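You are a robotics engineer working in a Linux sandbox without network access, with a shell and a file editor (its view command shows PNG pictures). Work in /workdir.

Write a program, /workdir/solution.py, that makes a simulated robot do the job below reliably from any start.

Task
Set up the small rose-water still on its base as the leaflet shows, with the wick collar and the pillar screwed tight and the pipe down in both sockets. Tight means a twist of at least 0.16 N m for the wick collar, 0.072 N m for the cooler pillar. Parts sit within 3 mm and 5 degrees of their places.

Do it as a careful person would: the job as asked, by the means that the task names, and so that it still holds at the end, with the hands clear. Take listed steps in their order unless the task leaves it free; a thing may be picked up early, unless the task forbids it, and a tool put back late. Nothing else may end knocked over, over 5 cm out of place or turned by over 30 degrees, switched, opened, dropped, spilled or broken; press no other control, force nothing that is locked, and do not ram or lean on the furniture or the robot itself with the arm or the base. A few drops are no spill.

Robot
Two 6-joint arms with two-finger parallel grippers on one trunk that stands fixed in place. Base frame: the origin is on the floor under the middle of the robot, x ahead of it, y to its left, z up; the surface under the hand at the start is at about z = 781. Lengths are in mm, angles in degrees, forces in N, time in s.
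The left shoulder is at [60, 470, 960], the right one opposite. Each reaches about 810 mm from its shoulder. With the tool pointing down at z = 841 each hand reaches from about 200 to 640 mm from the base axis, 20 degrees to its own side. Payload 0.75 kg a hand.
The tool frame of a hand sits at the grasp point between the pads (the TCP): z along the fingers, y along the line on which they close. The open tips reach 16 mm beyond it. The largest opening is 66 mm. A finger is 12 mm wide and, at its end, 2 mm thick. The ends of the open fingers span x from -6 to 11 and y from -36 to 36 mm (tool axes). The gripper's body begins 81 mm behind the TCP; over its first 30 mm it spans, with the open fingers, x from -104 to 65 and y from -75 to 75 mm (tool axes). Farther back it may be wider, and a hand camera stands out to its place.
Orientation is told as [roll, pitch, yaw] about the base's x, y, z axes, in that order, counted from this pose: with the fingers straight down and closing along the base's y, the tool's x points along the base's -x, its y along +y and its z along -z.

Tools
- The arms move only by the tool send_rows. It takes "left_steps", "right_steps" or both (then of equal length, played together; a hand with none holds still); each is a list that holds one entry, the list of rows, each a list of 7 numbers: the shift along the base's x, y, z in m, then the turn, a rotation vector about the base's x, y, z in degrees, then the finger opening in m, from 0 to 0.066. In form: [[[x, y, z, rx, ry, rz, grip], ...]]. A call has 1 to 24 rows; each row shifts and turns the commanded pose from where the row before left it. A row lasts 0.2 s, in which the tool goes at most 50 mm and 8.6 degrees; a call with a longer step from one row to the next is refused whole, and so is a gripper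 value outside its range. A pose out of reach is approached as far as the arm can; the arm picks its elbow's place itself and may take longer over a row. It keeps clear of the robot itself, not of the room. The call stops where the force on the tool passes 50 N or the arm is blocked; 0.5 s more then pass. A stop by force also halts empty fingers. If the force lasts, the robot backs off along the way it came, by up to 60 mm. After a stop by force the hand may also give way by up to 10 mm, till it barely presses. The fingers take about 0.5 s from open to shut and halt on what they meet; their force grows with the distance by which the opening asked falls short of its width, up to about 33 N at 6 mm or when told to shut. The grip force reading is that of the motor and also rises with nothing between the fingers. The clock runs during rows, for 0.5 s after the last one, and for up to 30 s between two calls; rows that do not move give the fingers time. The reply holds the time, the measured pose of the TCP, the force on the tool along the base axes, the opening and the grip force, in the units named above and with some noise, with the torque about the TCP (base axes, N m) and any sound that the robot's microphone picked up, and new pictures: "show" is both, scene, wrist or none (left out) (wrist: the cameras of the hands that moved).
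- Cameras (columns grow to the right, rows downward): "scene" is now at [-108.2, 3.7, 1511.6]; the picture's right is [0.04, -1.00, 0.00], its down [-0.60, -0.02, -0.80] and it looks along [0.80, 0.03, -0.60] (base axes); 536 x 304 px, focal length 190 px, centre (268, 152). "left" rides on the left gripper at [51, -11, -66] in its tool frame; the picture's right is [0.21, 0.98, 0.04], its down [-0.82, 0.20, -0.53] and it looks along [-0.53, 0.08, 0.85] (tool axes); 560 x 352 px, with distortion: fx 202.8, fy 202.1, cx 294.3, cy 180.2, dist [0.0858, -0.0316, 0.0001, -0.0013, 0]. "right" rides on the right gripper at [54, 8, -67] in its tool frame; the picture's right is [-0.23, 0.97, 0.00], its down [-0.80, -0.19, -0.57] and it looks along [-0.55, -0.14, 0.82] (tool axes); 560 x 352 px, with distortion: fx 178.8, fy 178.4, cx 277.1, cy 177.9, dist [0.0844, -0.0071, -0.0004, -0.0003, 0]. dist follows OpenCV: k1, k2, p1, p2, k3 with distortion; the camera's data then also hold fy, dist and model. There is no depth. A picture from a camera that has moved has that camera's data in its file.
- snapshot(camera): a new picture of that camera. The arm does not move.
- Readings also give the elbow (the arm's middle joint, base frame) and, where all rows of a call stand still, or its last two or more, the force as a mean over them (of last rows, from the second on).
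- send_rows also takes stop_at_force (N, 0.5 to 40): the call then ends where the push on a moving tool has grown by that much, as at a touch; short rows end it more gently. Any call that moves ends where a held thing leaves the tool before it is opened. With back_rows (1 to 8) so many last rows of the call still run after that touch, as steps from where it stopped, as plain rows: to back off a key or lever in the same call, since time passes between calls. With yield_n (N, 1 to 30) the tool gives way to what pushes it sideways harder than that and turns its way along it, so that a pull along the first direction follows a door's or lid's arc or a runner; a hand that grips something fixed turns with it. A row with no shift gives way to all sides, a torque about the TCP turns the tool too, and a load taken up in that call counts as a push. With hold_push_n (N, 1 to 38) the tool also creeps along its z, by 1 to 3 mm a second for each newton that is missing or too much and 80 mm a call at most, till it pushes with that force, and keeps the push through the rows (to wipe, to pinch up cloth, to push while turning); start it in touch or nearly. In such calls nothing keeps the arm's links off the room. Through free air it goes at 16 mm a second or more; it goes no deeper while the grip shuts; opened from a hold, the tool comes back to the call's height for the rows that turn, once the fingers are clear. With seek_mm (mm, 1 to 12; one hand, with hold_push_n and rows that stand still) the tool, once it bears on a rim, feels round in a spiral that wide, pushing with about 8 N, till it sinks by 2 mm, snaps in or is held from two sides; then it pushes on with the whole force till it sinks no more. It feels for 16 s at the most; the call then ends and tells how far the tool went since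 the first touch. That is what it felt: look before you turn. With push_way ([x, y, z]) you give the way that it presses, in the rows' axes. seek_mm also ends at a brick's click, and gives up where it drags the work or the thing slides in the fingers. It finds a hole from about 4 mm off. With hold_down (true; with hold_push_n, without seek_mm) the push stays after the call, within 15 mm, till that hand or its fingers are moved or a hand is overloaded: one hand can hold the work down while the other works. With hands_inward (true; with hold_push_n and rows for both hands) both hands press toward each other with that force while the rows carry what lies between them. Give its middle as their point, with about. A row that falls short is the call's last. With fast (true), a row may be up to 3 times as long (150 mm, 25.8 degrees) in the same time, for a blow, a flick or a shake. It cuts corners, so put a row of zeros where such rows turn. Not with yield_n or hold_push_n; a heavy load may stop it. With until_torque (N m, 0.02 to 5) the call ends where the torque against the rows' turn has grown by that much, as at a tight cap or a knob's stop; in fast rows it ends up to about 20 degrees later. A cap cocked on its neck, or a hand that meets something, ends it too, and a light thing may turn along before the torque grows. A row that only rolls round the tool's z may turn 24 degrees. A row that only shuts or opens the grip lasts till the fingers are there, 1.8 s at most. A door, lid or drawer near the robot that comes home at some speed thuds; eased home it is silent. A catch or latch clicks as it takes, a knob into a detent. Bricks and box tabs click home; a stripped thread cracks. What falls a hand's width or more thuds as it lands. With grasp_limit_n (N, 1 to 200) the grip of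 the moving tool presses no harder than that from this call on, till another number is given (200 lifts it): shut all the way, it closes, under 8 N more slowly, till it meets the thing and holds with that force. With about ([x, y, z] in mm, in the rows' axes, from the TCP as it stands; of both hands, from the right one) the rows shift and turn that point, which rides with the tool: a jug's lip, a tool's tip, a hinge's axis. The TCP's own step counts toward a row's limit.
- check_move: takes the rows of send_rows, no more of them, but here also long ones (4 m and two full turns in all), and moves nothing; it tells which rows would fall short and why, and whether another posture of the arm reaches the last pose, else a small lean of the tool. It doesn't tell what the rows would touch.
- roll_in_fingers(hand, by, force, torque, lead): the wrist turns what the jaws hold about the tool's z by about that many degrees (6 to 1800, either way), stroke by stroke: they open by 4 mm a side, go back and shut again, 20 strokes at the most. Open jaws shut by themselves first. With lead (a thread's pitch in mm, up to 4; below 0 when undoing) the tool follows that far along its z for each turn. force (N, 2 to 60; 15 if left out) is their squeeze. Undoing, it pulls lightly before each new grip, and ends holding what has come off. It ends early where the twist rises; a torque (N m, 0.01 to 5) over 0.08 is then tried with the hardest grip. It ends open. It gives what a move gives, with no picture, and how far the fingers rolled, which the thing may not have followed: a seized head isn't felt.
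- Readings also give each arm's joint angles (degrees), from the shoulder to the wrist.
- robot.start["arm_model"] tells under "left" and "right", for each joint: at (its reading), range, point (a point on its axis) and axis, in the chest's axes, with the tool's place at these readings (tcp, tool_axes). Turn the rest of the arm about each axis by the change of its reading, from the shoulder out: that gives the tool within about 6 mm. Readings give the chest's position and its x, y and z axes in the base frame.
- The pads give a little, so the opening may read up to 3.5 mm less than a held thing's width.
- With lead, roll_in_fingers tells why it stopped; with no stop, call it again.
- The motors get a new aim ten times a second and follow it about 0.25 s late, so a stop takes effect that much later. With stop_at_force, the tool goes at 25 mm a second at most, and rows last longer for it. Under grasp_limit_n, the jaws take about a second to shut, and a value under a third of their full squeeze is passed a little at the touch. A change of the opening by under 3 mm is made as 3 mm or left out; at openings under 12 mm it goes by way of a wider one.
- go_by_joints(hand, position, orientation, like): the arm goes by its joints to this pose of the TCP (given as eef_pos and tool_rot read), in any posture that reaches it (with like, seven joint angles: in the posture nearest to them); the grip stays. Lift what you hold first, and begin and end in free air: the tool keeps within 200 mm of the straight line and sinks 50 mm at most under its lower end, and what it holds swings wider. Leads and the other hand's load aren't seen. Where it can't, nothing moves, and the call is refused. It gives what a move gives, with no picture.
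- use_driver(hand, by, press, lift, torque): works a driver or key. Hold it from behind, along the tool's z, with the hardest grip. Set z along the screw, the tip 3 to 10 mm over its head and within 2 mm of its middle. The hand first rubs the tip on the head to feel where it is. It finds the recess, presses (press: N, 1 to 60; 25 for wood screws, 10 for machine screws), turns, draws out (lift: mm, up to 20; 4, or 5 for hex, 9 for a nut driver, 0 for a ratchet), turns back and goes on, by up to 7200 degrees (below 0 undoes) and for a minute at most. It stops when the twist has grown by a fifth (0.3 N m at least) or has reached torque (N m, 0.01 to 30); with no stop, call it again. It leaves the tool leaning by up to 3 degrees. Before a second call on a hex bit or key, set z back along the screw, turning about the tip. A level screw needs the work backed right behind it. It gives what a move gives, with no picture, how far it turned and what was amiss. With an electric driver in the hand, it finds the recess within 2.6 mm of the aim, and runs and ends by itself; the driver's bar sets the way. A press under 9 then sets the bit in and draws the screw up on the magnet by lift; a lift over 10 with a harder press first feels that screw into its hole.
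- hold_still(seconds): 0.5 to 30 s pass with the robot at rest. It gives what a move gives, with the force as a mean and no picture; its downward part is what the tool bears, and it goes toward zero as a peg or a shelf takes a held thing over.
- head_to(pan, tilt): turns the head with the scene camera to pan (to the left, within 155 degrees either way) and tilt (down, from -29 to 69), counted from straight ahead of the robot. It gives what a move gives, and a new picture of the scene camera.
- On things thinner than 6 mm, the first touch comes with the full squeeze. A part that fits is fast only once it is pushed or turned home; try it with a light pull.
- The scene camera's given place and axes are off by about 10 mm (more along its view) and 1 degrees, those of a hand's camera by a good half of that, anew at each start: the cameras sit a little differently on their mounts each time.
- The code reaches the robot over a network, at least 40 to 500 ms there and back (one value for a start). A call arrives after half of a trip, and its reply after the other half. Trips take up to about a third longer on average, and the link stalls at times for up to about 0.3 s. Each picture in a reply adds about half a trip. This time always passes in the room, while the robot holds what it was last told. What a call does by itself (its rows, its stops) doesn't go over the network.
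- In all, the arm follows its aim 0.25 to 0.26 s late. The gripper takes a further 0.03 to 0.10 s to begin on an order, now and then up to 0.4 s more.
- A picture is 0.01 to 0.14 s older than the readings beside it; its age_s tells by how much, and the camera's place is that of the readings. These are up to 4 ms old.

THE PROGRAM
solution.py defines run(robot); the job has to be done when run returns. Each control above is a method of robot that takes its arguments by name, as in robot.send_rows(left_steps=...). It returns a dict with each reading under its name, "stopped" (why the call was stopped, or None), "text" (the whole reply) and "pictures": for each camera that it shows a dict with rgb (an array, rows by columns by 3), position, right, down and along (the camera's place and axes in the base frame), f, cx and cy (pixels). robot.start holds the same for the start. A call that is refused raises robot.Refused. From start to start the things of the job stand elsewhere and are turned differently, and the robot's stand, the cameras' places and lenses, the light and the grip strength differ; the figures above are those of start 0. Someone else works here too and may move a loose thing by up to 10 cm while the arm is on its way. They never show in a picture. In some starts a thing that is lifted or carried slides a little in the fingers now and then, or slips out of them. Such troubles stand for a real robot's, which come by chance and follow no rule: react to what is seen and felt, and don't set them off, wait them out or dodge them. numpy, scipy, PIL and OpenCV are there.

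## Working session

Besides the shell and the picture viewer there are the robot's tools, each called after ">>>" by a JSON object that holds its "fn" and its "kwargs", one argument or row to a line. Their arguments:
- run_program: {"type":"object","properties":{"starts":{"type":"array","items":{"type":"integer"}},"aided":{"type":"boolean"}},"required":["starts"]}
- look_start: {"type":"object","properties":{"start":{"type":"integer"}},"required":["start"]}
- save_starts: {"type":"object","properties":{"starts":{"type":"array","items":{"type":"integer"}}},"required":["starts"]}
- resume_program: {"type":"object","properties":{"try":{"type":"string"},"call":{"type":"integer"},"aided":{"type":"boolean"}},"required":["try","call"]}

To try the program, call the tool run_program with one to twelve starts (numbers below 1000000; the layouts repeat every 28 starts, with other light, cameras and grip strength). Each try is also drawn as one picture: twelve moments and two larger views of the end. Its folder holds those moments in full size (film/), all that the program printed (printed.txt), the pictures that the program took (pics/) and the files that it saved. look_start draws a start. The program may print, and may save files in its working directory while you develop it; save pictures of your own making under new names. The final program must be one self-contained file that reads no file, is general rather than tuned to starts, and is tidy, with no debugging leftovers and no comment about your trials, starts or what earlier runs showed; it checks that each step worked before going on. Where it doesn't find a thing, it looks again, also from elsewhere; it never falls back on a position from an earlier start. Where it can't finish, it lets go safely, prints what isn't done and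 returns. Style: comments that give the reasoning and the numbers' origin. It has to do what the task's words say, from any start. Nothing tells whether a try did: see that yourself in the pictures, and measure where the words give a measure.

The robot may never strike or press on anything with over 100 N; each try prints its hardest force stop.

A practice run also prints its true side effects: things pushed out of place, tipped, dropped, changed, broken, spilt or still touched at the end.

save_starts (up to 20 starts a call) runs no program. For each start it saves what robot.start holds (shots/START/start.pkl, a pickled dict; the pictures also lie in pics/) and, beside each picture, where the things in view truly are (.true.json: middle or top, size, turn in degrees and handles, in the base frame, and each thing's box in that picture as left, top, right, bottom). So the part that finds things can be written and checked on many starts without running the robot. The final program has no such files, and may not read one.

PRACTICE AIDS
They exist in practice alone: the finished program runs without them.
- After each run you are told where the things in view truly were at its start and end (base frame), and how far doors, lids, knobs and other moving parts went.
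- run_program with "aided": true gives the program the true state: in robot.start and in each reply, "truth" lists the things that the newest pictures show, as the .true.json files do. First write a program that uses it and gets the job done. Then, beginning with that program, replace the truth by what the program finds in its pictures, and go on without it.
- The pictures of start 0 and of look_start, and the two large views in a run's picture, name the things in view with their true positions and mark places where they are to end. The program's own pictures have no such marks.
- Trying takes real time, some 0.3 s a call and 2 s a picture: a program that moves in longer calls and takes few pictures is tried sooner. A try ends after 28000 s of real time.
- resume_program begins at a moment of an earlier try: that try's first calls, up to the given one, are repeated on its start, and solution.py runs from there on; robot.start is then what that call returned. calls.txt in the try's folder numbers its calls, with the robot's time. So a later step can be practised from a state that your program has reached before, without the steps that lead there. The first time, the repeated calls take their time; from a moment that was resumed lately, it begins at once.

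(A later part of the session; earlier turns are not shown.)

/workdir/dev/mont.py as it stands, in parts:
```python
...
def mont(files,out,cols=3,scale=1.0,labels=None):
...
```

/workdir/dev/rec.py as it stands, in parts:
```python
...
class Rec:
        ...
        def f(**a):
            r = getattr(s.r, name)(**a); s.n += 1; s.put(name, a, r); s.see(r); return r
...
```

```bash
cd /workdir; cat src/b_rig.py; cat src/c_camera.py; cat dev/rec.py dev/xl.py dev/x3.py dev/env.py dev/build.py
```

```text
# ======================================================================================
# Driving the arms
# ======================================================================================

FULL_OPENING = 66.0
FRICTION_LAG = np.array([0.08, 0.65, 0.35, 0.15, 0.15, 0.15])    # degrees by which a joint trails its aim


class Failure(Exception):
    """A step did not work out."""


class Arm:
    def __init__(self, rig, hand):
        self.rig, self.hand = rig, hand
        self.errors = np.zeros(len(ERROR_SPREAD))
        self.aim = self.q              # the joint angles that the motors are told
        self.opening = FULL_OPENING
        self.wanted = self.q           # where the joints are meant to be
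        self.sag = np.zeros(6)         # how far load holds them off their aim
        self.drag = np.zeros(6)        # -1 to 1: which way each joint last moved against its friction

    def reading(self, name):
        return self.rig.reply[f"{self.hand}_{name}"]

    @property
    def q(self):
        return read_joints(self.hand, self.rig.reply)

    @property
    def tool(self):
        return true_tool(self.hand, self.errors, self.q)

    @property
    def gap(self):
        return self.reading("finger_gap")

    def joints_for(self, tool):
        return joints_for(self.hand, self.errors, tool)

    def sweep(self, goal, speed=1.0, start=None):
        """Joint aims, one for each row, along the straight line in joint space."""
        start = self.aim if start is None else start
        fine = forward(self.hand, np.linspace(start, goal, 21))[2]
        steps = difference(fine[1:], fine[:-1])
        rows = 20 * max(norm(steps[:, :3]).max() / 48, norm(steps[:, 3:]).max() / 8.3) / speed
        return np.linspace(start, goal, int(rows) + 2)[1:]

    def play(self, path, **options):
        return self.rig.play({self: path}, **options)

    def anchor(self, q):
        """Rows are relative; this absolute move tells where the commanded pose is."""
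        goal = forward(self.hand, q)[2]
        angles = Rotation.from_matrix(goal[:3, :3] @ TOOL_DOWN).as_euler("xyz", degrees=True)
        self.rig.call("go_by_joints", hand=self.hand, position=goal[:3, 3].tolist(), orientation=angles.tolist(),
                      like=np.insert(q, 2, 0).tolist())
        self.aim, self.wanted = q, self.q

    def follow(self, path, free=True, **options):
        """Lead the joints along a path, aiming ahead by friction and sag. In free air the sag is learnt anew."""
        aims = []
        for q in path:
            self.drag = np.clip(self.drag + (q - self.wanted) / 0.12, -1, 1)
            self.wanted = q
            aims.append(q - self.sag + FRICTION_LAG * self.drag)
        done = self.play(aims, **options)
        if free and done:
            self.sag = self.sag + self.q - self.wanted
            self.wanted = self.q
        return done

    def line(self, goal, step):
        """Joint angles along the straight line to a pose, `step` mm to a row."""
        start = true_tool(self.hand, self.errors, self.wanted)
        way = difference(goal, start)
        share = np.linspace(0, 1, int(max(norm(way[:3]) / step, norm(way[3:]) / 6)) + 2)[1:, None]
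        return self.joints_for(pose(start[:3, 3] + share * way[:3], turn(share * way[3:]) @ start[:3, :3]))

    def glide(self, goal, step=20, **options):
        return self.follow(self.line(goal, step), **options)

    def settle(self, goal, tolerance=0.5, tries=4):
        for _ in range(tries):
            miss = difference(self.tool, goal)
            if norm(miss[:2]) < tolerance and abs(miss[2]) < 3 * tolerance:
                break
            self.glide(goal)


class Rig:
    def __init__(self, robot):
        self.robot, self.reply = robot, robot.start
        self.arms = {hand: Arm(self, hand) for hand in HANDS}

    def call(self, control, **arguments):
        self.reply = getattr(self.robot, control)(**arguments)
        return self.reply

    def views(self):
        views = [View(name, self.reply) for name in self.reply["pictures"]]
        for view in views:
            if view.name in HANDS:
                view.tool, view.frame = view.placed(self.arms[view.name].errors)
        return views

    def play(self, paths, rest=0, show=None, **options):
        """Send lists of joint aims as rows; a shorter list waits at its end."""
        length = max(len(path) for path in paths.values()) + rest
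        for first in range(0, length, 24):
            steps = {}
            for arm, path in paths.items():
                aims = np.array(path)[np.minimum(np.arange(first, min(first + 24, length)), len(path) - 1)]
                frames = forward(arm.hand, np.vstack([arm.aim, aims]))[2]
                rows = np.c_[difference(frames[1:], frames[:-1]), np.full(len(aims), arm.opening)]
                steps[arm.hand + "_steps"] = [(rows / [1000, 1000, 1000, 1, 1, 1, 1000]).tolist()]
                arm.aim = aims[-1]
            if show and first + 24 >= length:
                steps["show"] = show
            self.call("send_rows", **steps, **options)
            if self.reply["stopped"] or "out of reach" in self.reply["text"]:
                print("STOP", self.reply["stopped"], [v for k, v in self.reply.items() if "reach" in k])
                return False
        return True


SURVEY = np.array([[39, 24, 55, 18, 108, 85], [4, -26, 121, 36, 70, 49], [-12, -21, 129, 52, 67, 20],
                   [68, -24, 126, -38, 69, 116], [63, 10, 96, -50, 73, 91], [64, -8, 97, -17, 83, 36],
                   [58, -2, 101, -27, 63, 30], [35, 40, 30, -3, 111, -19], [-3, 27, 58, -1, 111, -94],
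                   [-18, 0, 100, 20, 68, -104], [-10, -25, 110, 10, 85, -20]], float)


def survey(rig):
    views = []
    for q in SURVEY:
        rig.play({arm: arm.sweep(q) for arm in rig.arms.values()}, rest=1, show="wrist")
        views += rig.views()
    rig.call("head_to", pan=0, tilt=48)
    views += rig.views()
    return views
# ======================================================================================
# Pictures, and the calibration of both arms from them
# ======================================================================================

FINGER_HULLS = [
    np.array([[x, y, z] for x, ys, z in [(7.5, (-1, 3.5), 17), (16, (-1, 25), -30), (20, (-1, 25), -50)]
              for x in (-x, x) for y in ys]),
    np.array([[x, y, z] for x, ys, z in [(15, (0, 25), -22), (18, (0, 45), -32), (22, (0, 45), -90)]
              for x in (-x, x) for y in ys])]


class View:
    """One picture with its lens and the best known pose of its camera."""

    def __init__(self, name, reply):
        picture = reply["pictures"][name]
        self.name, self.rgb = name, np.asarray(picture["rgb"], np.uint8)
        self.focal = np.array([picture["f"], picture.get("fy", picture["f"])])
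        self.centre = np.array([picture["cx"], picture["cy"]]) - 0.5    # to pixel indices
        self.dist = np.array(picture.get("dist", np.zeros(5)), float)
        u, _, v = np.linalg.svd(np.array([picture["right"], picture["down"], picture["along"]]).T)
        self.frame = pose(picture["position"], u @ v)
        if name in HANDS:
            self.q, self.gap = read_joints(name, reply), reply[name + "_finger_gap"]
            self.tool = forward(name, self.q)[2]
            self.bracket = inverse(self.tool) @ self.frame

    def placed(self, errors):
        """Poses of the tool and its camera on an arm with these errors."""
        tool = true_tool(self.name, errors, self.q)
        return tool, tool @ moved(self.bracket, errors[6:9]) @ pose(rot=turn(errors[9:12]))

    @property
    def eye(self):
        return self.frame[:3, 3]

    def lens(self, local):
        """Pixels of points in the camera's own frame; the lens law is cut off beyond the corners."""
        depth = np.maximum(local[..., 2], 1e-2)
        x, y = local[..., 0] / depth, local[..., 1] / depth
        k1, k2, p1, p2, k3 = self.dist
        r2 = x * x + y * y
        inside = r2 < 3.6
        r2 = np.minimum(r2, 3.6)
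        gain = 1 + r2 * (k1 + r2 * (k2 + r2 * k3)) + inside * 2 * (p1 * y + p2 * x)
        return np.stack([x * gain + p2 * r2, y * gain + p1 * r2], -1) * self.focal + self.centre

    def pixels(self, points):
        return self.lens((points - self.eye) @ self.frame[:3, :3])

    def cover(self, hulls):
        """Mask of the pixels that these convex bodies hide."""
        mask = np.zeros(self.rgb.shape[:2], np.uint8)
        for hull in hulls:
            # Points between the corners stand in for corners that lie behind the lens.
            share = np.linspace(0, 1, 12)[:, None, None, None]
            local = ((hull * share + hull[:, None] * (1 - share)).reshape(-1, 3) - self.eye) @ self.frame[:3, :3]
            local = local[local[:, 2] > 0.3 * norm(local)]
            if len(local) > 2:
                cv2.fillConvexPoly(mask, cv2.convexHull(np.rint(self.lens(local)).astype(np.int32)), 1)
        return mask

    def fingers(self):
        if self.name not in HANDS:
            return []
        return [transform(self.tool, (hull + [0, self.gap / 2, 0]) * [1, side, 1])
                for hull in FINGER_HULLS for side in (-1, 1)]


def landmarks(view):
    """Rays and SIFT descriptors, taken in a stereographic projection, which keeps small shapes
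    true even in the corners of these wide lenses."""
    def ray(u, v):
        return unit(np.stack([2 * u, 2 * v, 1 - u * u - v * v], -1))

    zoom, half = 2.8 * view.focal[0], np.array([0.58, 0.42])
    grid = np.meshgrid(*(np.arange(-h, h, 1 / zoom) for h in half))
    source = view.lens(ray(*grid)).astype(np.float32)
    grey = cv2.remap(cv2.cvtColor(view.rgb, cv2.COLOR_RGB2GRAY), source, None, cv2.INTER_CUBIC,
                     borderMode=cv2.BORDER_REPLICATE)
    free = cv2.erode(cv2.remap(1 - view.cover(view.fingers()), source, None, cv2.INTER_NEAREST), np.ones((7, 7)))
    points, looks = cv2.SIFT_create(1800, contrastThreshold=0.015,
                                    enable_precise_upscale=True).detectAndCompute(grey, free)
    return ray(*(cv2.KeyPoint_convert(points) / zoom - half).T), np.sqrt(looks / looks.sum(1, keepdims=True))


def match_landmarks(view_a, marks_a, view_b, marks_b):
    """Index pairs of the landmarks that two views share."""
    none = np.zeros((0, 2), int)
    likeness = marks_a[1] @ marks_b[1].T
    a, b = ((marks[0] @ view.frame[:3, :3].T).astype(np.float32)
            for view, marks in ((view_a, marks_a), (view_b, marks_b)))
    baseline = (view_b.eye - view_a.eye).astype(np.float32)
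    # Even poses that are 6 degrees off rule out most pairs.
    likeness *= np.abs(np.cross(unit(baseline), a) @ b.T) < 0.15 + 30 / max(norm(baseline), 1)
    i, j = np.arange(len(a)), likeness.argmax(1)
    best = likeness[i, j]
    mutual = likeness.max(0)[j] == best
    likeness[i, j] = 0
    good = mutual & (best > 0.9) & (1 - best < 0.62 * (1 - likeness.max(1)))
    i, j = i[good], j[good]
    if len(i) < 16:
        return none
    flat_a, flat_b = (rays[:, :2] / rays[:, 2:] for rays in (marks_a[0][i], marks_b[0][j]))
    essential, fits = cv2.findEssentialMat(flat_a, flat_b, np.eye(3), cv2.USAC_ACCURATE, 0.999, 0.005)
    if essential is None or fits.sum() < 14:
        return none
    read_turn = view_a.frame[:3, :3].T @ view_b.frame[:3, :3]
    if min(norm(turn_vector(rot @ read_turn)) for rot in cv2.decomposeEssentialMat(essential[:3])[:2]) > 20:
        return none
    return np.c_[i, j][fits[:, 0] > 0]


def landmark_tracks(views):
    """For every sighting of a landmark seen three times or more: its view, its number, its ray."""
    marks = [landmarks(view) for view in views]
    first = np.cumsum([0] + [len(rays) for rays, _ in marks])
    links = np.vstack([match_landmarks(views[a], marks[a], views[b], marks[b]) + first[[a, b]]
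                       for a in range(len(views)) for b in range(a)])
    graph = sparse.coo_matrix((np.ones(len(links)), links.T), (first[-1], first[-1]))
    label = connected_components(graph, directed=False)[1]
    keep = np.bincount(label)[label] >= 3
    return (np.repeat(np.arange(len(views)), np.diff(first))[keep],
            np.unique(label[keep], return_inverse=True)[1], np.vstack([rays for rays, _ in marks])[keep])


def sum_by(index, values, count):
    total = np.zeros((count,) + values.shape[1:])
    np.add.at(total, index, values)
    return total


def calibrate(views):
    """Bundle adjustment of the room's landmarks with the arms' errors as the unknowns.
    Corrects the views, and returns the errors by hand and how many sightings each hand's fit bears out."""
    seen_in, number, rays = landmark_tracks(views)
    n_views, n_marks, n_terms = len(views), number.max() + 1, len(ERROR_SPREAD)
    read = np.array([view.frame for view in views])
    # Each view has a little play of its own; the head camera has all the play that the robot's data state.
    spread = np.concatenate([ERROR_SPREAD] * 2 + [[.2] * 3 + [.02] * 3 if view.name in HANDS else [12] * 3 + [1] * 3
                                                  for view in views])
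    terms = {hand: slice(k * n_terms, (k + 1) * n_terms) for k, hand in enumerate(HANDS)}

    def cameras(x):
        frames = np.array([view.placed(x[terms[view.name]])[1] if view.name in HANDS else frame
                           for view, frame in zip(views, read)])
        play = x[2 * n_terms:].reshape(-1, 6)
        return pose(frames[:, :3, 3] + play[:, :3], turn(play[:, 3:]) @ frames[:, :3, :3])

    # First guess of a landmark: where its rays pass closest, or 700 mm off if they run alongside.
    sight = np.einsum("nij,nj->ni", read[seen_in, :3, :3], rays)
    across = np.eye(3) - 0.995 * sight[:, :, None] * sight[:, None]
    marks = np.linalg.solve(sum_by(number, across, n_marks),
                            sum_by(number, across @ (read[seen_in, :3, 3] + 700 * sight)[..., None], n_marks))[..., 0]
    x = np.zeros(len(spread))
    rows, columns = np.broadcast_arrays(seen_in[:, None, None] * 6 + np.arange(6)[:, None],
                                        number[:, None, None] * 3 + np.arange(3))
    for step in range(36):
        frames = cameras(x)
        if step % 12 == 0:
            chain = np.hstack([np.array([difference(cameras(x + 0.01 * nudge), frames).ravel() / 0.01
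                                         for nudge in np.eye(len(x))[:2 * n_terms]]).T, np.eye(6 * n_views)])
        offset = marks[number] - frames[seen_in, :3, 3]
        distance, way = norm(offset)[:, None, None], unit(offset)
        sight = np.einsum("nij,nj->ni", frames[seen_in, :3, :3], rays)
        miss = (way - sight)[..., None]
        # False matches fade out as the tolerance narrows from 5 degrees to a third of a pixel.
        weight = 1 / (max(0.0015, 0.08 * 0.8 ** step) ** 2 + (miss ** 2).sum(1, keepdims=True))
        by_mark = (np.eye(3) - way[:, :, None] * way[:, None]) / distance
        by_view = np.concatenate([-by_mark, np.radians(np.cross(sight[:, None], np.eye(3)))], 1)
        mark_inverse = np.linalg.inv(sum_by(number, weight * by_mark @ by_mark + 10 * np.eye(3) / distance ** 2,
                                            n_marks))
        mark_inverse = sparse.bsr_matrix((mark_inverse, np.arange(n_marks), np.arange(n_marks + 1))).tocsr()
        mark_pull = sum_by(number, weight * by_mark @ miss, n_marks).ravel()
        coupling = sparse.csr_matrix(((weight * by_view @ by_mark).ravel(), (rows.ravel(), columns.ravel())),
                                     (6 * n_views, 3 * n_marks))
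        relay = coupling @ mark_inverse
        normal = (sparse.block_diag(sum_by(seen_in, weight * by_view @ by_view.transpose(0, 2, 1), n_views))
                  - relay @ coupling.T).toarray()
        pull = sum_by(seen_in, weight * by_view @ miss, n_views).ravel() - relay @ mark_pull
        change = -np.linalg.solve(chain.T @ normal @ chain + np.diag(spread ** -2.0), chain.T @ pull + x / spread ** 2)
        x += change
        marks -= (mark_inverse @ (mark_pull + coupling.T @ (chain @ change))).reshape(-1, 3)
    for view, frame in zip(views, cameras(x)):
        view.frame = frame
        if view.name in HANDS:
            view.tool = view.placed(x[terms[view.name]])[0]
    agreeing = np.bincount(seen_in[norm(miss[..., 0]) < 0.004], minlength=n_views)
    return ({hand: x[terms[hand]] for hand in HANDS},
            {hand: [count for count, view in zip(agreeing, views) if view.name == hand] for hand in HANDS})
# ---- dev only: recorder
import pickle, time, sys, os
np.set_printoptions(linewidth=200, suppress=True, precision=2)
class Rec:
    def __init__(s, robot):
        s.r = robot; s.start = robot.start; s.Refused = robot.Refused
        s.f = open('log.pkl', 'wb'); s.n = 0; s.put('start', {}, robot.start)
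        s.truth = {}; s.see(robot.start)
    def see(s, r):
        for t in r.get('truth') or []: s.truth[t['name']] = t
    def put(s, name, a, r):
        pickle.dump((name, a, r), s.f); s.f.flush()
    def __getattr__(s, name):
        def f(**a):
            r = getattr(s.r, name)(**a); s.n += 1; s.put(name, a, r); s.see(r); return r
        return f
_dbg = open('dbg.txt', 'w')
def dbg(*a): print(*a, file=_dbg, flush=True)
def lean(h,p,tilt,daz=0,roll=0):
    p=np.array(p,float); return pose(p,about(2,heading(p-shoulder(h))+daz)@about(1,-tilt)@TOOL_DOWN@about(2,roll))@pose([-2.5,0,0])
def extra(r): return {k:v for k,v in r.items() if not k.startswith(('left_','right_','chest','head','right joints','left joints')) and k not in('text','pictures','truth') and v is not None}
def okq(q): return ((q>[-60,-60,22,-150,12,-170])&(q<[100,66,160,150,120,170])).all(-1)
def boot(robot):
    rig=Rig(robot); views=survey(rig); errs,cnt=calibrate(views)
    pickle.dump((errs,[v.frame for v in views]),open('cal.pkl','wb'))
    for h,a in rig.arms.items(): a.errors=errs[h]; a.anchor(SURVEY[-1]+[5,0,0,0,0,0])
    return rig,views
def go(a,T,**o): return a.follow(a.sweep(a.joints_for(T) if T.shape==(4,4) else T,.75,a.wanted),rest=1,**o)
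def tr(robot,n):
    t=robot.truth[n]; return t['centre'],t['yaw'],t['tilt']
def run(robot):
    robot=Rec(robot); rig,views=boot(robot); marks=[]
    for name,h,dz,op,dist in [('spirit burner','left',-13,66,140),('stove ring','left',-2,30,190),('still pot','left',0,66,190),('petal basket','left',-2,36,140),('onion head','left',1,44,160),
         ('wick collar','right',-5,50,135),('drip funnel','right',7,60,135),('receiver bottle','right',1,46,140),('cooler drum','right',4,44,160),('cooler pillar','right',-40,40,160),('swan neck pipe','right',-4,44,190)]:
        A=rig.arms[h]; O=rig.arms['left' if h=='right' else 'right']; t=robot.truth[name]; top=t['foot_top_z'][1]
        c=np.array(t['centre']); p=np.r_[c[:2],top+dz]; daz=0; roll=0
        if name=='stove ring': p=p+about(2,heading(p-shoulder(h)))@[0,t['size'][0]/2-2,0]; daz=heading(c-shoulder(h))-heading(p-shoulder(h))
        if name=='cooler drum': p=p-about(2,t['yaw'])@[0,(t['size'][1]-t['size'][0])/2,0]
        if name=='swan neck pipe': daz=t['yaw']+90-heading(p-shoulder(h)); roll=90
        tilt=next(tl for tl in range(10,60,5) if okq(A.joints_for(moved(lean(h,p,tl,daz,roll),[[0,0,0],[0,0,max(60,990-p[2])]]))).all())
        G=lean(h,p,tilt,daz,roll); H=moved(G,[0,0,max(60,990-p[2])])
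        def mark(k): marks.append((name,k,robot.n))
        A.opening=op; go(A,H); A.glide(moved(G,[0,0,45]),show='wrist'); mark('hover'); A.glide(moved(G,[0,0,25])); e1=difference(A.tool,moved(G,[0,0,25])); A.glide(G,8,show='wrist'); mark('open'); e2=difference(A.tool,G)
        A.opening=0; A.follow([A.wanted],free=False,rest=4); held=inverse(A.tool)@np.r_[c,1]; Gt=A.tool; mark('shut')
        dbg(name,tilt,e1[:3],e2[:3],'shut',difference(A.tool,G)[:3],A.gap,A.reading('grip_force'),tr(robot,name))
        A.glide(moved(G,[0,0,25]),6,free=False); A.glide(H,show='wrist'); mark('lifted'); dbg('  lifted',difference(A.tool,H)[:3],A.gap,A.sag,tr(robot,name),(A.tool@held)[:3],extra(rig.reply))
        S=lean(h,[350,-40*MIRROR[h],1010],tilt,0,roll); go(A,S); ctr=(A.tool@held)[:3]-[0,0,45 if name=='cooler pillar' else 5]
        for e in (-25,0,35):
            az=heading(ctr-shoulder(O.hand)); eye=ctr-dist*about(2,az)@about(1,-e)@[1,0,0]
            V=pose(eye,about(2,az)@about(1,-(55 if e<0 else 65))@TOOL_DOWN)@pose([-52,0,66])
            O.opening=66; go(O,V,show='wrist'); mark(f'side{e}')
        dbg('  shown',tr(robot,name),(A.tool@held)[:3],A.sag)
        go(O,SURVEY[-1]+[25,0,0,0,0,0]); go(A,H); A.glide(moved(Gt,[0,0,36])); A.glide(moved(Gt,[0,0,28])); A.settle(moved(Gt,[0,0,26])); A.glide(moved(Gt,[0,0,1]),5,free=False)
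        e=difference(A.tool,Gt); A.opening=op; A.follow([A.wanted],free=False,rest=2); A.glide(H,free=False,show='wrist'); dbg('  back',e[:3],tr(robot,name),rig.reply['time_s'])
        if name=='onion head': go(A,SURVEY[-1]+[25,0,0,0,0,0])
        pickle.dump(marks,open('marks.pkl','wb'))
import sys,glob,pickle,time,json,os
sys.path.insert(0,'/workdir/dev')
for _f in sorted(glob.glob('/workdir/src/*.py')): exec(compile(open(_f).read(),_f,'exec'))
from mont import mont
np.set_printoptions(linewidth=200,suppress=True,precision=2)
def load(d):
    L=[]; f=open(d+'/log.pkl','rb')
    while True:
        try: L.append(pickle.load(f))
        except Exception: return L
def truths(L):
    T={}
    for _,_,r in L:
        for t in r.get('truth') or []: T[t['name']]=t
    return T
def dbg(*a): print(*a)
def mkview(n,r,errs,state=None):
    if state is not None: r=dict(state,pictures=r['pictures'])
    v=View(n,r)
    if n in HANDS: v.tool,v.frame=v.placed(errs[n])
    return v
def plane(v,o,ex,ey,xr,yr,z=4,grid=10):
    X,Y=np.meshgrid(np.arange(xr[0],xr[1],1/z),np.arange(yr[1],yr[0],-1/z))
    im=cv2.remap(v.rgb[...,::-1],v.pixels(o+X[...,None]*ex+Y[...,None]*ey).astype(np.float32),None,cv2.INTER_CUBIC)
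    if grid:
        for x in range(int(np.ceil(xr[0]/grid))*grid,int(xr[1]),grid):
            for y in range(int(np.ceil(yr[0]/grid))*grid,int(yr[1]),grid):
                c=(int((x-xr[0])*z),int((yr[1]-y)*z)); cv2.drawMarker(im,c,(255,255,0) if x and y else (0,0,255),0,9 if x%50==0 and y%50==0 else 3)
    return im
import sys,glob
parts=[open(f).read().rstrip('\n') for f in sorted(glob.glob('/workdir/src/*.py'))]
for f in sys.argv[1:]: parts.append(open(f'/workdir/dev/{f}.py').read().rstrip('\n'))
src='\n\n\n'.join(parts)+'\n'; compile(src,'solution.py','exec')
open('/workdir/solution.py','w').write(src)
```

View /workdir/start0/pics/000_scene.png

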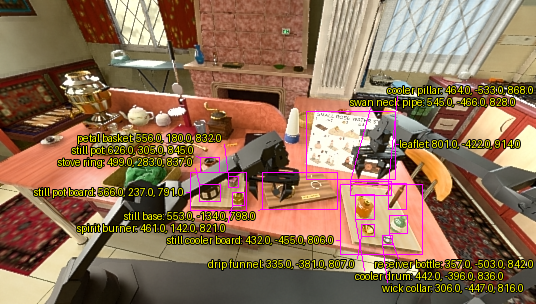

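```bash
cd /workdir; cat dev/mont.py; cat dev/tab.py; head -40 dev/tab.txt; ls runs/009_start7 runs/009_start7/pics runs/009_start7/film pics
```

```text
import sys,cv2,numpy as np
def mont(files,out,cols=3,scale=1.0,labels=None):
    ims=[cv2.imread(f) if isinstance(f,str) else f for f in files]
    ims=[cv2.resize(i,None,fx=scale,fy=scale,interpolation=cv2.INTER_CUBIC if scale>1 else cv2.INTER_AREA) for i in ims]
    h=max(i.shape[0] for i in ims); w=max(i.shape[1] for i in ims)
    rows=(len(ims)+cols-1)//cols
    M=np.zeros((rows*h,cols*w,3),np.uint8)
    for k,i in enumerate(ims):
        i=i.copy()
        lab=labels[k] if labels else (files[k].split('/')[-1] if isinstance(files[k],str) else str(k))
        cv2.putText(i,str(lab),(3,14),0,0.5,(0,0,0),3);cv2.putText(i,str(lab),(3,14),0,0.5,(0,255,255),1)
        M[k//cols*h:k//cols*h+i.shape[0],k%cols*w:k%cols*w+i.shape[1]]=i
    cv2.imwrite(out,M)
if __name__=='__main__':
    mont(sys.argv[4:],sys.argv[1],int(sys.argv[2]),float(sys.argv[3]))
import json,glob,numpy as np,pickle
def truth(s):
    T={}
    for c in ['scene','left','right']:
        for t in json.load(open(f'/workdir/shots/{s}/pics/000_{c}.true.json'))['things']:
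            T[t['name']]=t
    return T
if __name__=='__main__':
    names=list(truth(0))
    for n in names:
        print(n)
        for s in range(28):
            T=truth(s)
            if n not in T: print('  ',s,'--'); continue
            t=T[n]
            b=T.get('still pot board') if n in('spirit burner','stove ring','still pot','petal basket','onion head') else T.get('still cooler board')
            rel=''
            if b and 'board' not in n and n not in('leaflet','still base'):
                a=np.radians(b['yaw']); d=np.array(t['centre'])-b['centre']
                rel=(round(d[0]*np.cos(a)+d[1]*np.sin(a)),round(-d[0]*np.sin(a)+d[1]*np.cos(a)),(t['yaw']-b['yaw']+180)%360-180, t['foot_top_z'][0]-b['foot_top_z'][0])
            print('  ',s,t['centre'],t['size'],t['yaw'],t['tilt'],t['foot_top_z'],rel,{k:v for k,v in t.items() if k not in('name','centre','size','yaw','tilt','foot_top_z','box')})
still base
   0 [553, -134, 798] [327, 168, 34] -75 0 [781, 815]  {}
   1 [511, -31, 800] [307, 158, 32] -71 0 [784, 815]  {}
   2 [571, 68, 794] [313, 161, 32] -64 0 [778, 810]  {}
   3 [518, 74, 803] [317, 163, 33] -101 0 [786, 819]  {}
   4 [480, -91, 792] [313, 161, 32] -88 0 [776, 808]  {}
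   5 [547, 42, 795] [329, 170, 34] -99 0 [778, 812]  {}
   6 [566, -28, 790] [305, 157, 31] -103 0 [774, 806]  {}
   7 [515, -14, 795] [323, 166, 33] -83 0 [778, 811]  {}
   8 [479, 27, 806] [312, 161, 32] -95 0 [790, 822]  {}
   9 [588, 7, 790] [308, 159, 32] -71 0 [774, 806]  {}
   10 [518, 142, 795] [323, 166, 33] -111 0 [778, 812]  {}
   11 [464, 2, 791] [314, 162, 32] -65 0 [775, 807]  {}
   12 [581, -40, 800] [329, 169, 34] -82 0 [783, 817]  {}
   13 [564, 122, 805] [323, 166, 33] -86 0 [788, 822]  {}
   14 [509, 107, 803] [311, 160, 32] -80 0 [787, 819]  {}
   15 [534, -13, 789] [328, 169, 34] -83 0 [772, 806]  {}
   16 [547, 23, 804] [322, 166, 33] -91 0 [787, 821]  {}
   17 [471, -28, 805] [324, 167, 33] -85 0 [789, 822]  {}
   18 [466, 12, 791] [319, 164, 33] 96 0 [774, 807]  {}
   19 [556, -14, 794] [318, 164, 33] -66 0 [778, 810]  {}
   20 [553, 84, 802] [312, 161, 32] -69 0 [786, 818]  {}
   21 [478, -86, 797] [330, 170, 34] -81 0 [780, 814]  {}
   22 [593, -71, 801] [311, 160, 32] -93 0 [785, 817]  {}
   23 [570, -91, 797] [314, 162, 32] -101 0 [781, 813]  {}
   24 [510, -21, 791] [324, 167, 33] -107 0 [774, 808]  {}
   25 [542, 38, 806] [321, 165, 33] -77 0 [789, 823]  {}
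   26 [596, -31, 797] [311, 160, 32] -106 0 [781, 813]  {}
   27 [502, 45, 800] [317, 163, 33] -84 0 [784, 817]  {}
spirit burner
   0 [461, 142, 821] [52, 52, 38] -94 0 [802, 839] (93, -107, -5, 21) {}
   1 [300, 228, 823] [48, 48, 35] -106 0 [805, 840] (52, -128, -22, 21) {}
   2 [604, -314, 818] [49, 49, 36] -12 0 [800, 836] (58, -11, 67, 22) {}
   3 [329, 317, 826] [50, 50, 36] 108 0 [807, 844] (78, -110, -171, 21) {}
   4 [550, -336, 815] [49, 49, 36] -103 0 [797, 833]  {}
   5 [342, 310, 820] [52, 52, 38] 140 0 [801, 839] (95, -126, -129, 23) {}
   6 [508, 302, 813] [48, 48, 35] -50 0 [796, 831]  {}
   7 [385, 233, 818] [51, 51, 37] -12 0 [800, 837]  {}
   8 [478, 292, 830] [49, 49, 36] 14 0 [812, 848] (71, -6, 109, 22) {}
   9 [389, 226, 814] [49, 49, 36] 97 0 [796, 832] (91, -107, -180, 22) {}
pics:

runs/009_start7:
cal.pkl
calls.txt
dbg.txt
film
film.png
log.pkl
marks.pkl
pics
printed.txt
solution.py

runs/009_start7/film:
00_0s.png
01_13s.png
02_20s.png
03_31s.png
04_36s.png
05_48s.png
06_55s.png
07_70s.png
08_76s.png
09_88s.png
10_94s.png
11_100s.png

runs/009_start7/pics:
000_left.json
000_left.png
000_right.json
000_right.png
000_scene.json
000_scene.png
001_left.json
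001_left.png
001_right.json
001_right.png
002_left.json
002_left.png
002_right.json
002_right.png
003_left.json
003_left.png
003_right.json
003_right.png
005_left.json
005_left.png
005_right.json
005_right.png
006_left.json
006_left.png
006_right.json
006_right.png
008_left.json
008_left.png
008_right.json
008_right.png
009_left.json
009_left.png
009_right.json
009_right.png
010_left.json
010_left.png
010_right.json
010_right.png
012_left.json
012_left.png
012_right.json
012_right.png
013_left.json
013_left.png
013_right.json
013_right.png
015_left.json
015_left.png
015_right.json
015_right.png
016_scene.json
016_scene.png
021_left.json
021_left.png
024_left.json
024_left.png
028_left.json
028_left.png
031_right.json
031_right.png
032_right.json
032_right.png
034_right.json
034_right.png
046_left.json
046_left.png
049_left.json
049_left.png
052_left.json
052_left.png
056_left.json
056_left.png
```

```bash
cd /workdir/dev; python3 - <<'E'
from mont import *
import glob
fs=sorted(glob.glob('../runs/009_start7/pics/0[01]*_left.png'))[:12]
mont([cv2.imread(f)[::-1,::-1] for f in fs],'m1.png',3,1.0,[f.split('/')[-1] for f in fs])
fs=sorted(glob.glob('../runs/009_start7/pics/0[01]*_right.png'))[:12]
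mont([cv2.imread(f)[::-1,::-1] for f in fs],'m2.png',3,1.0,[f.split('/')[-1] for f in fs])
E
```

```text
(no output)
```

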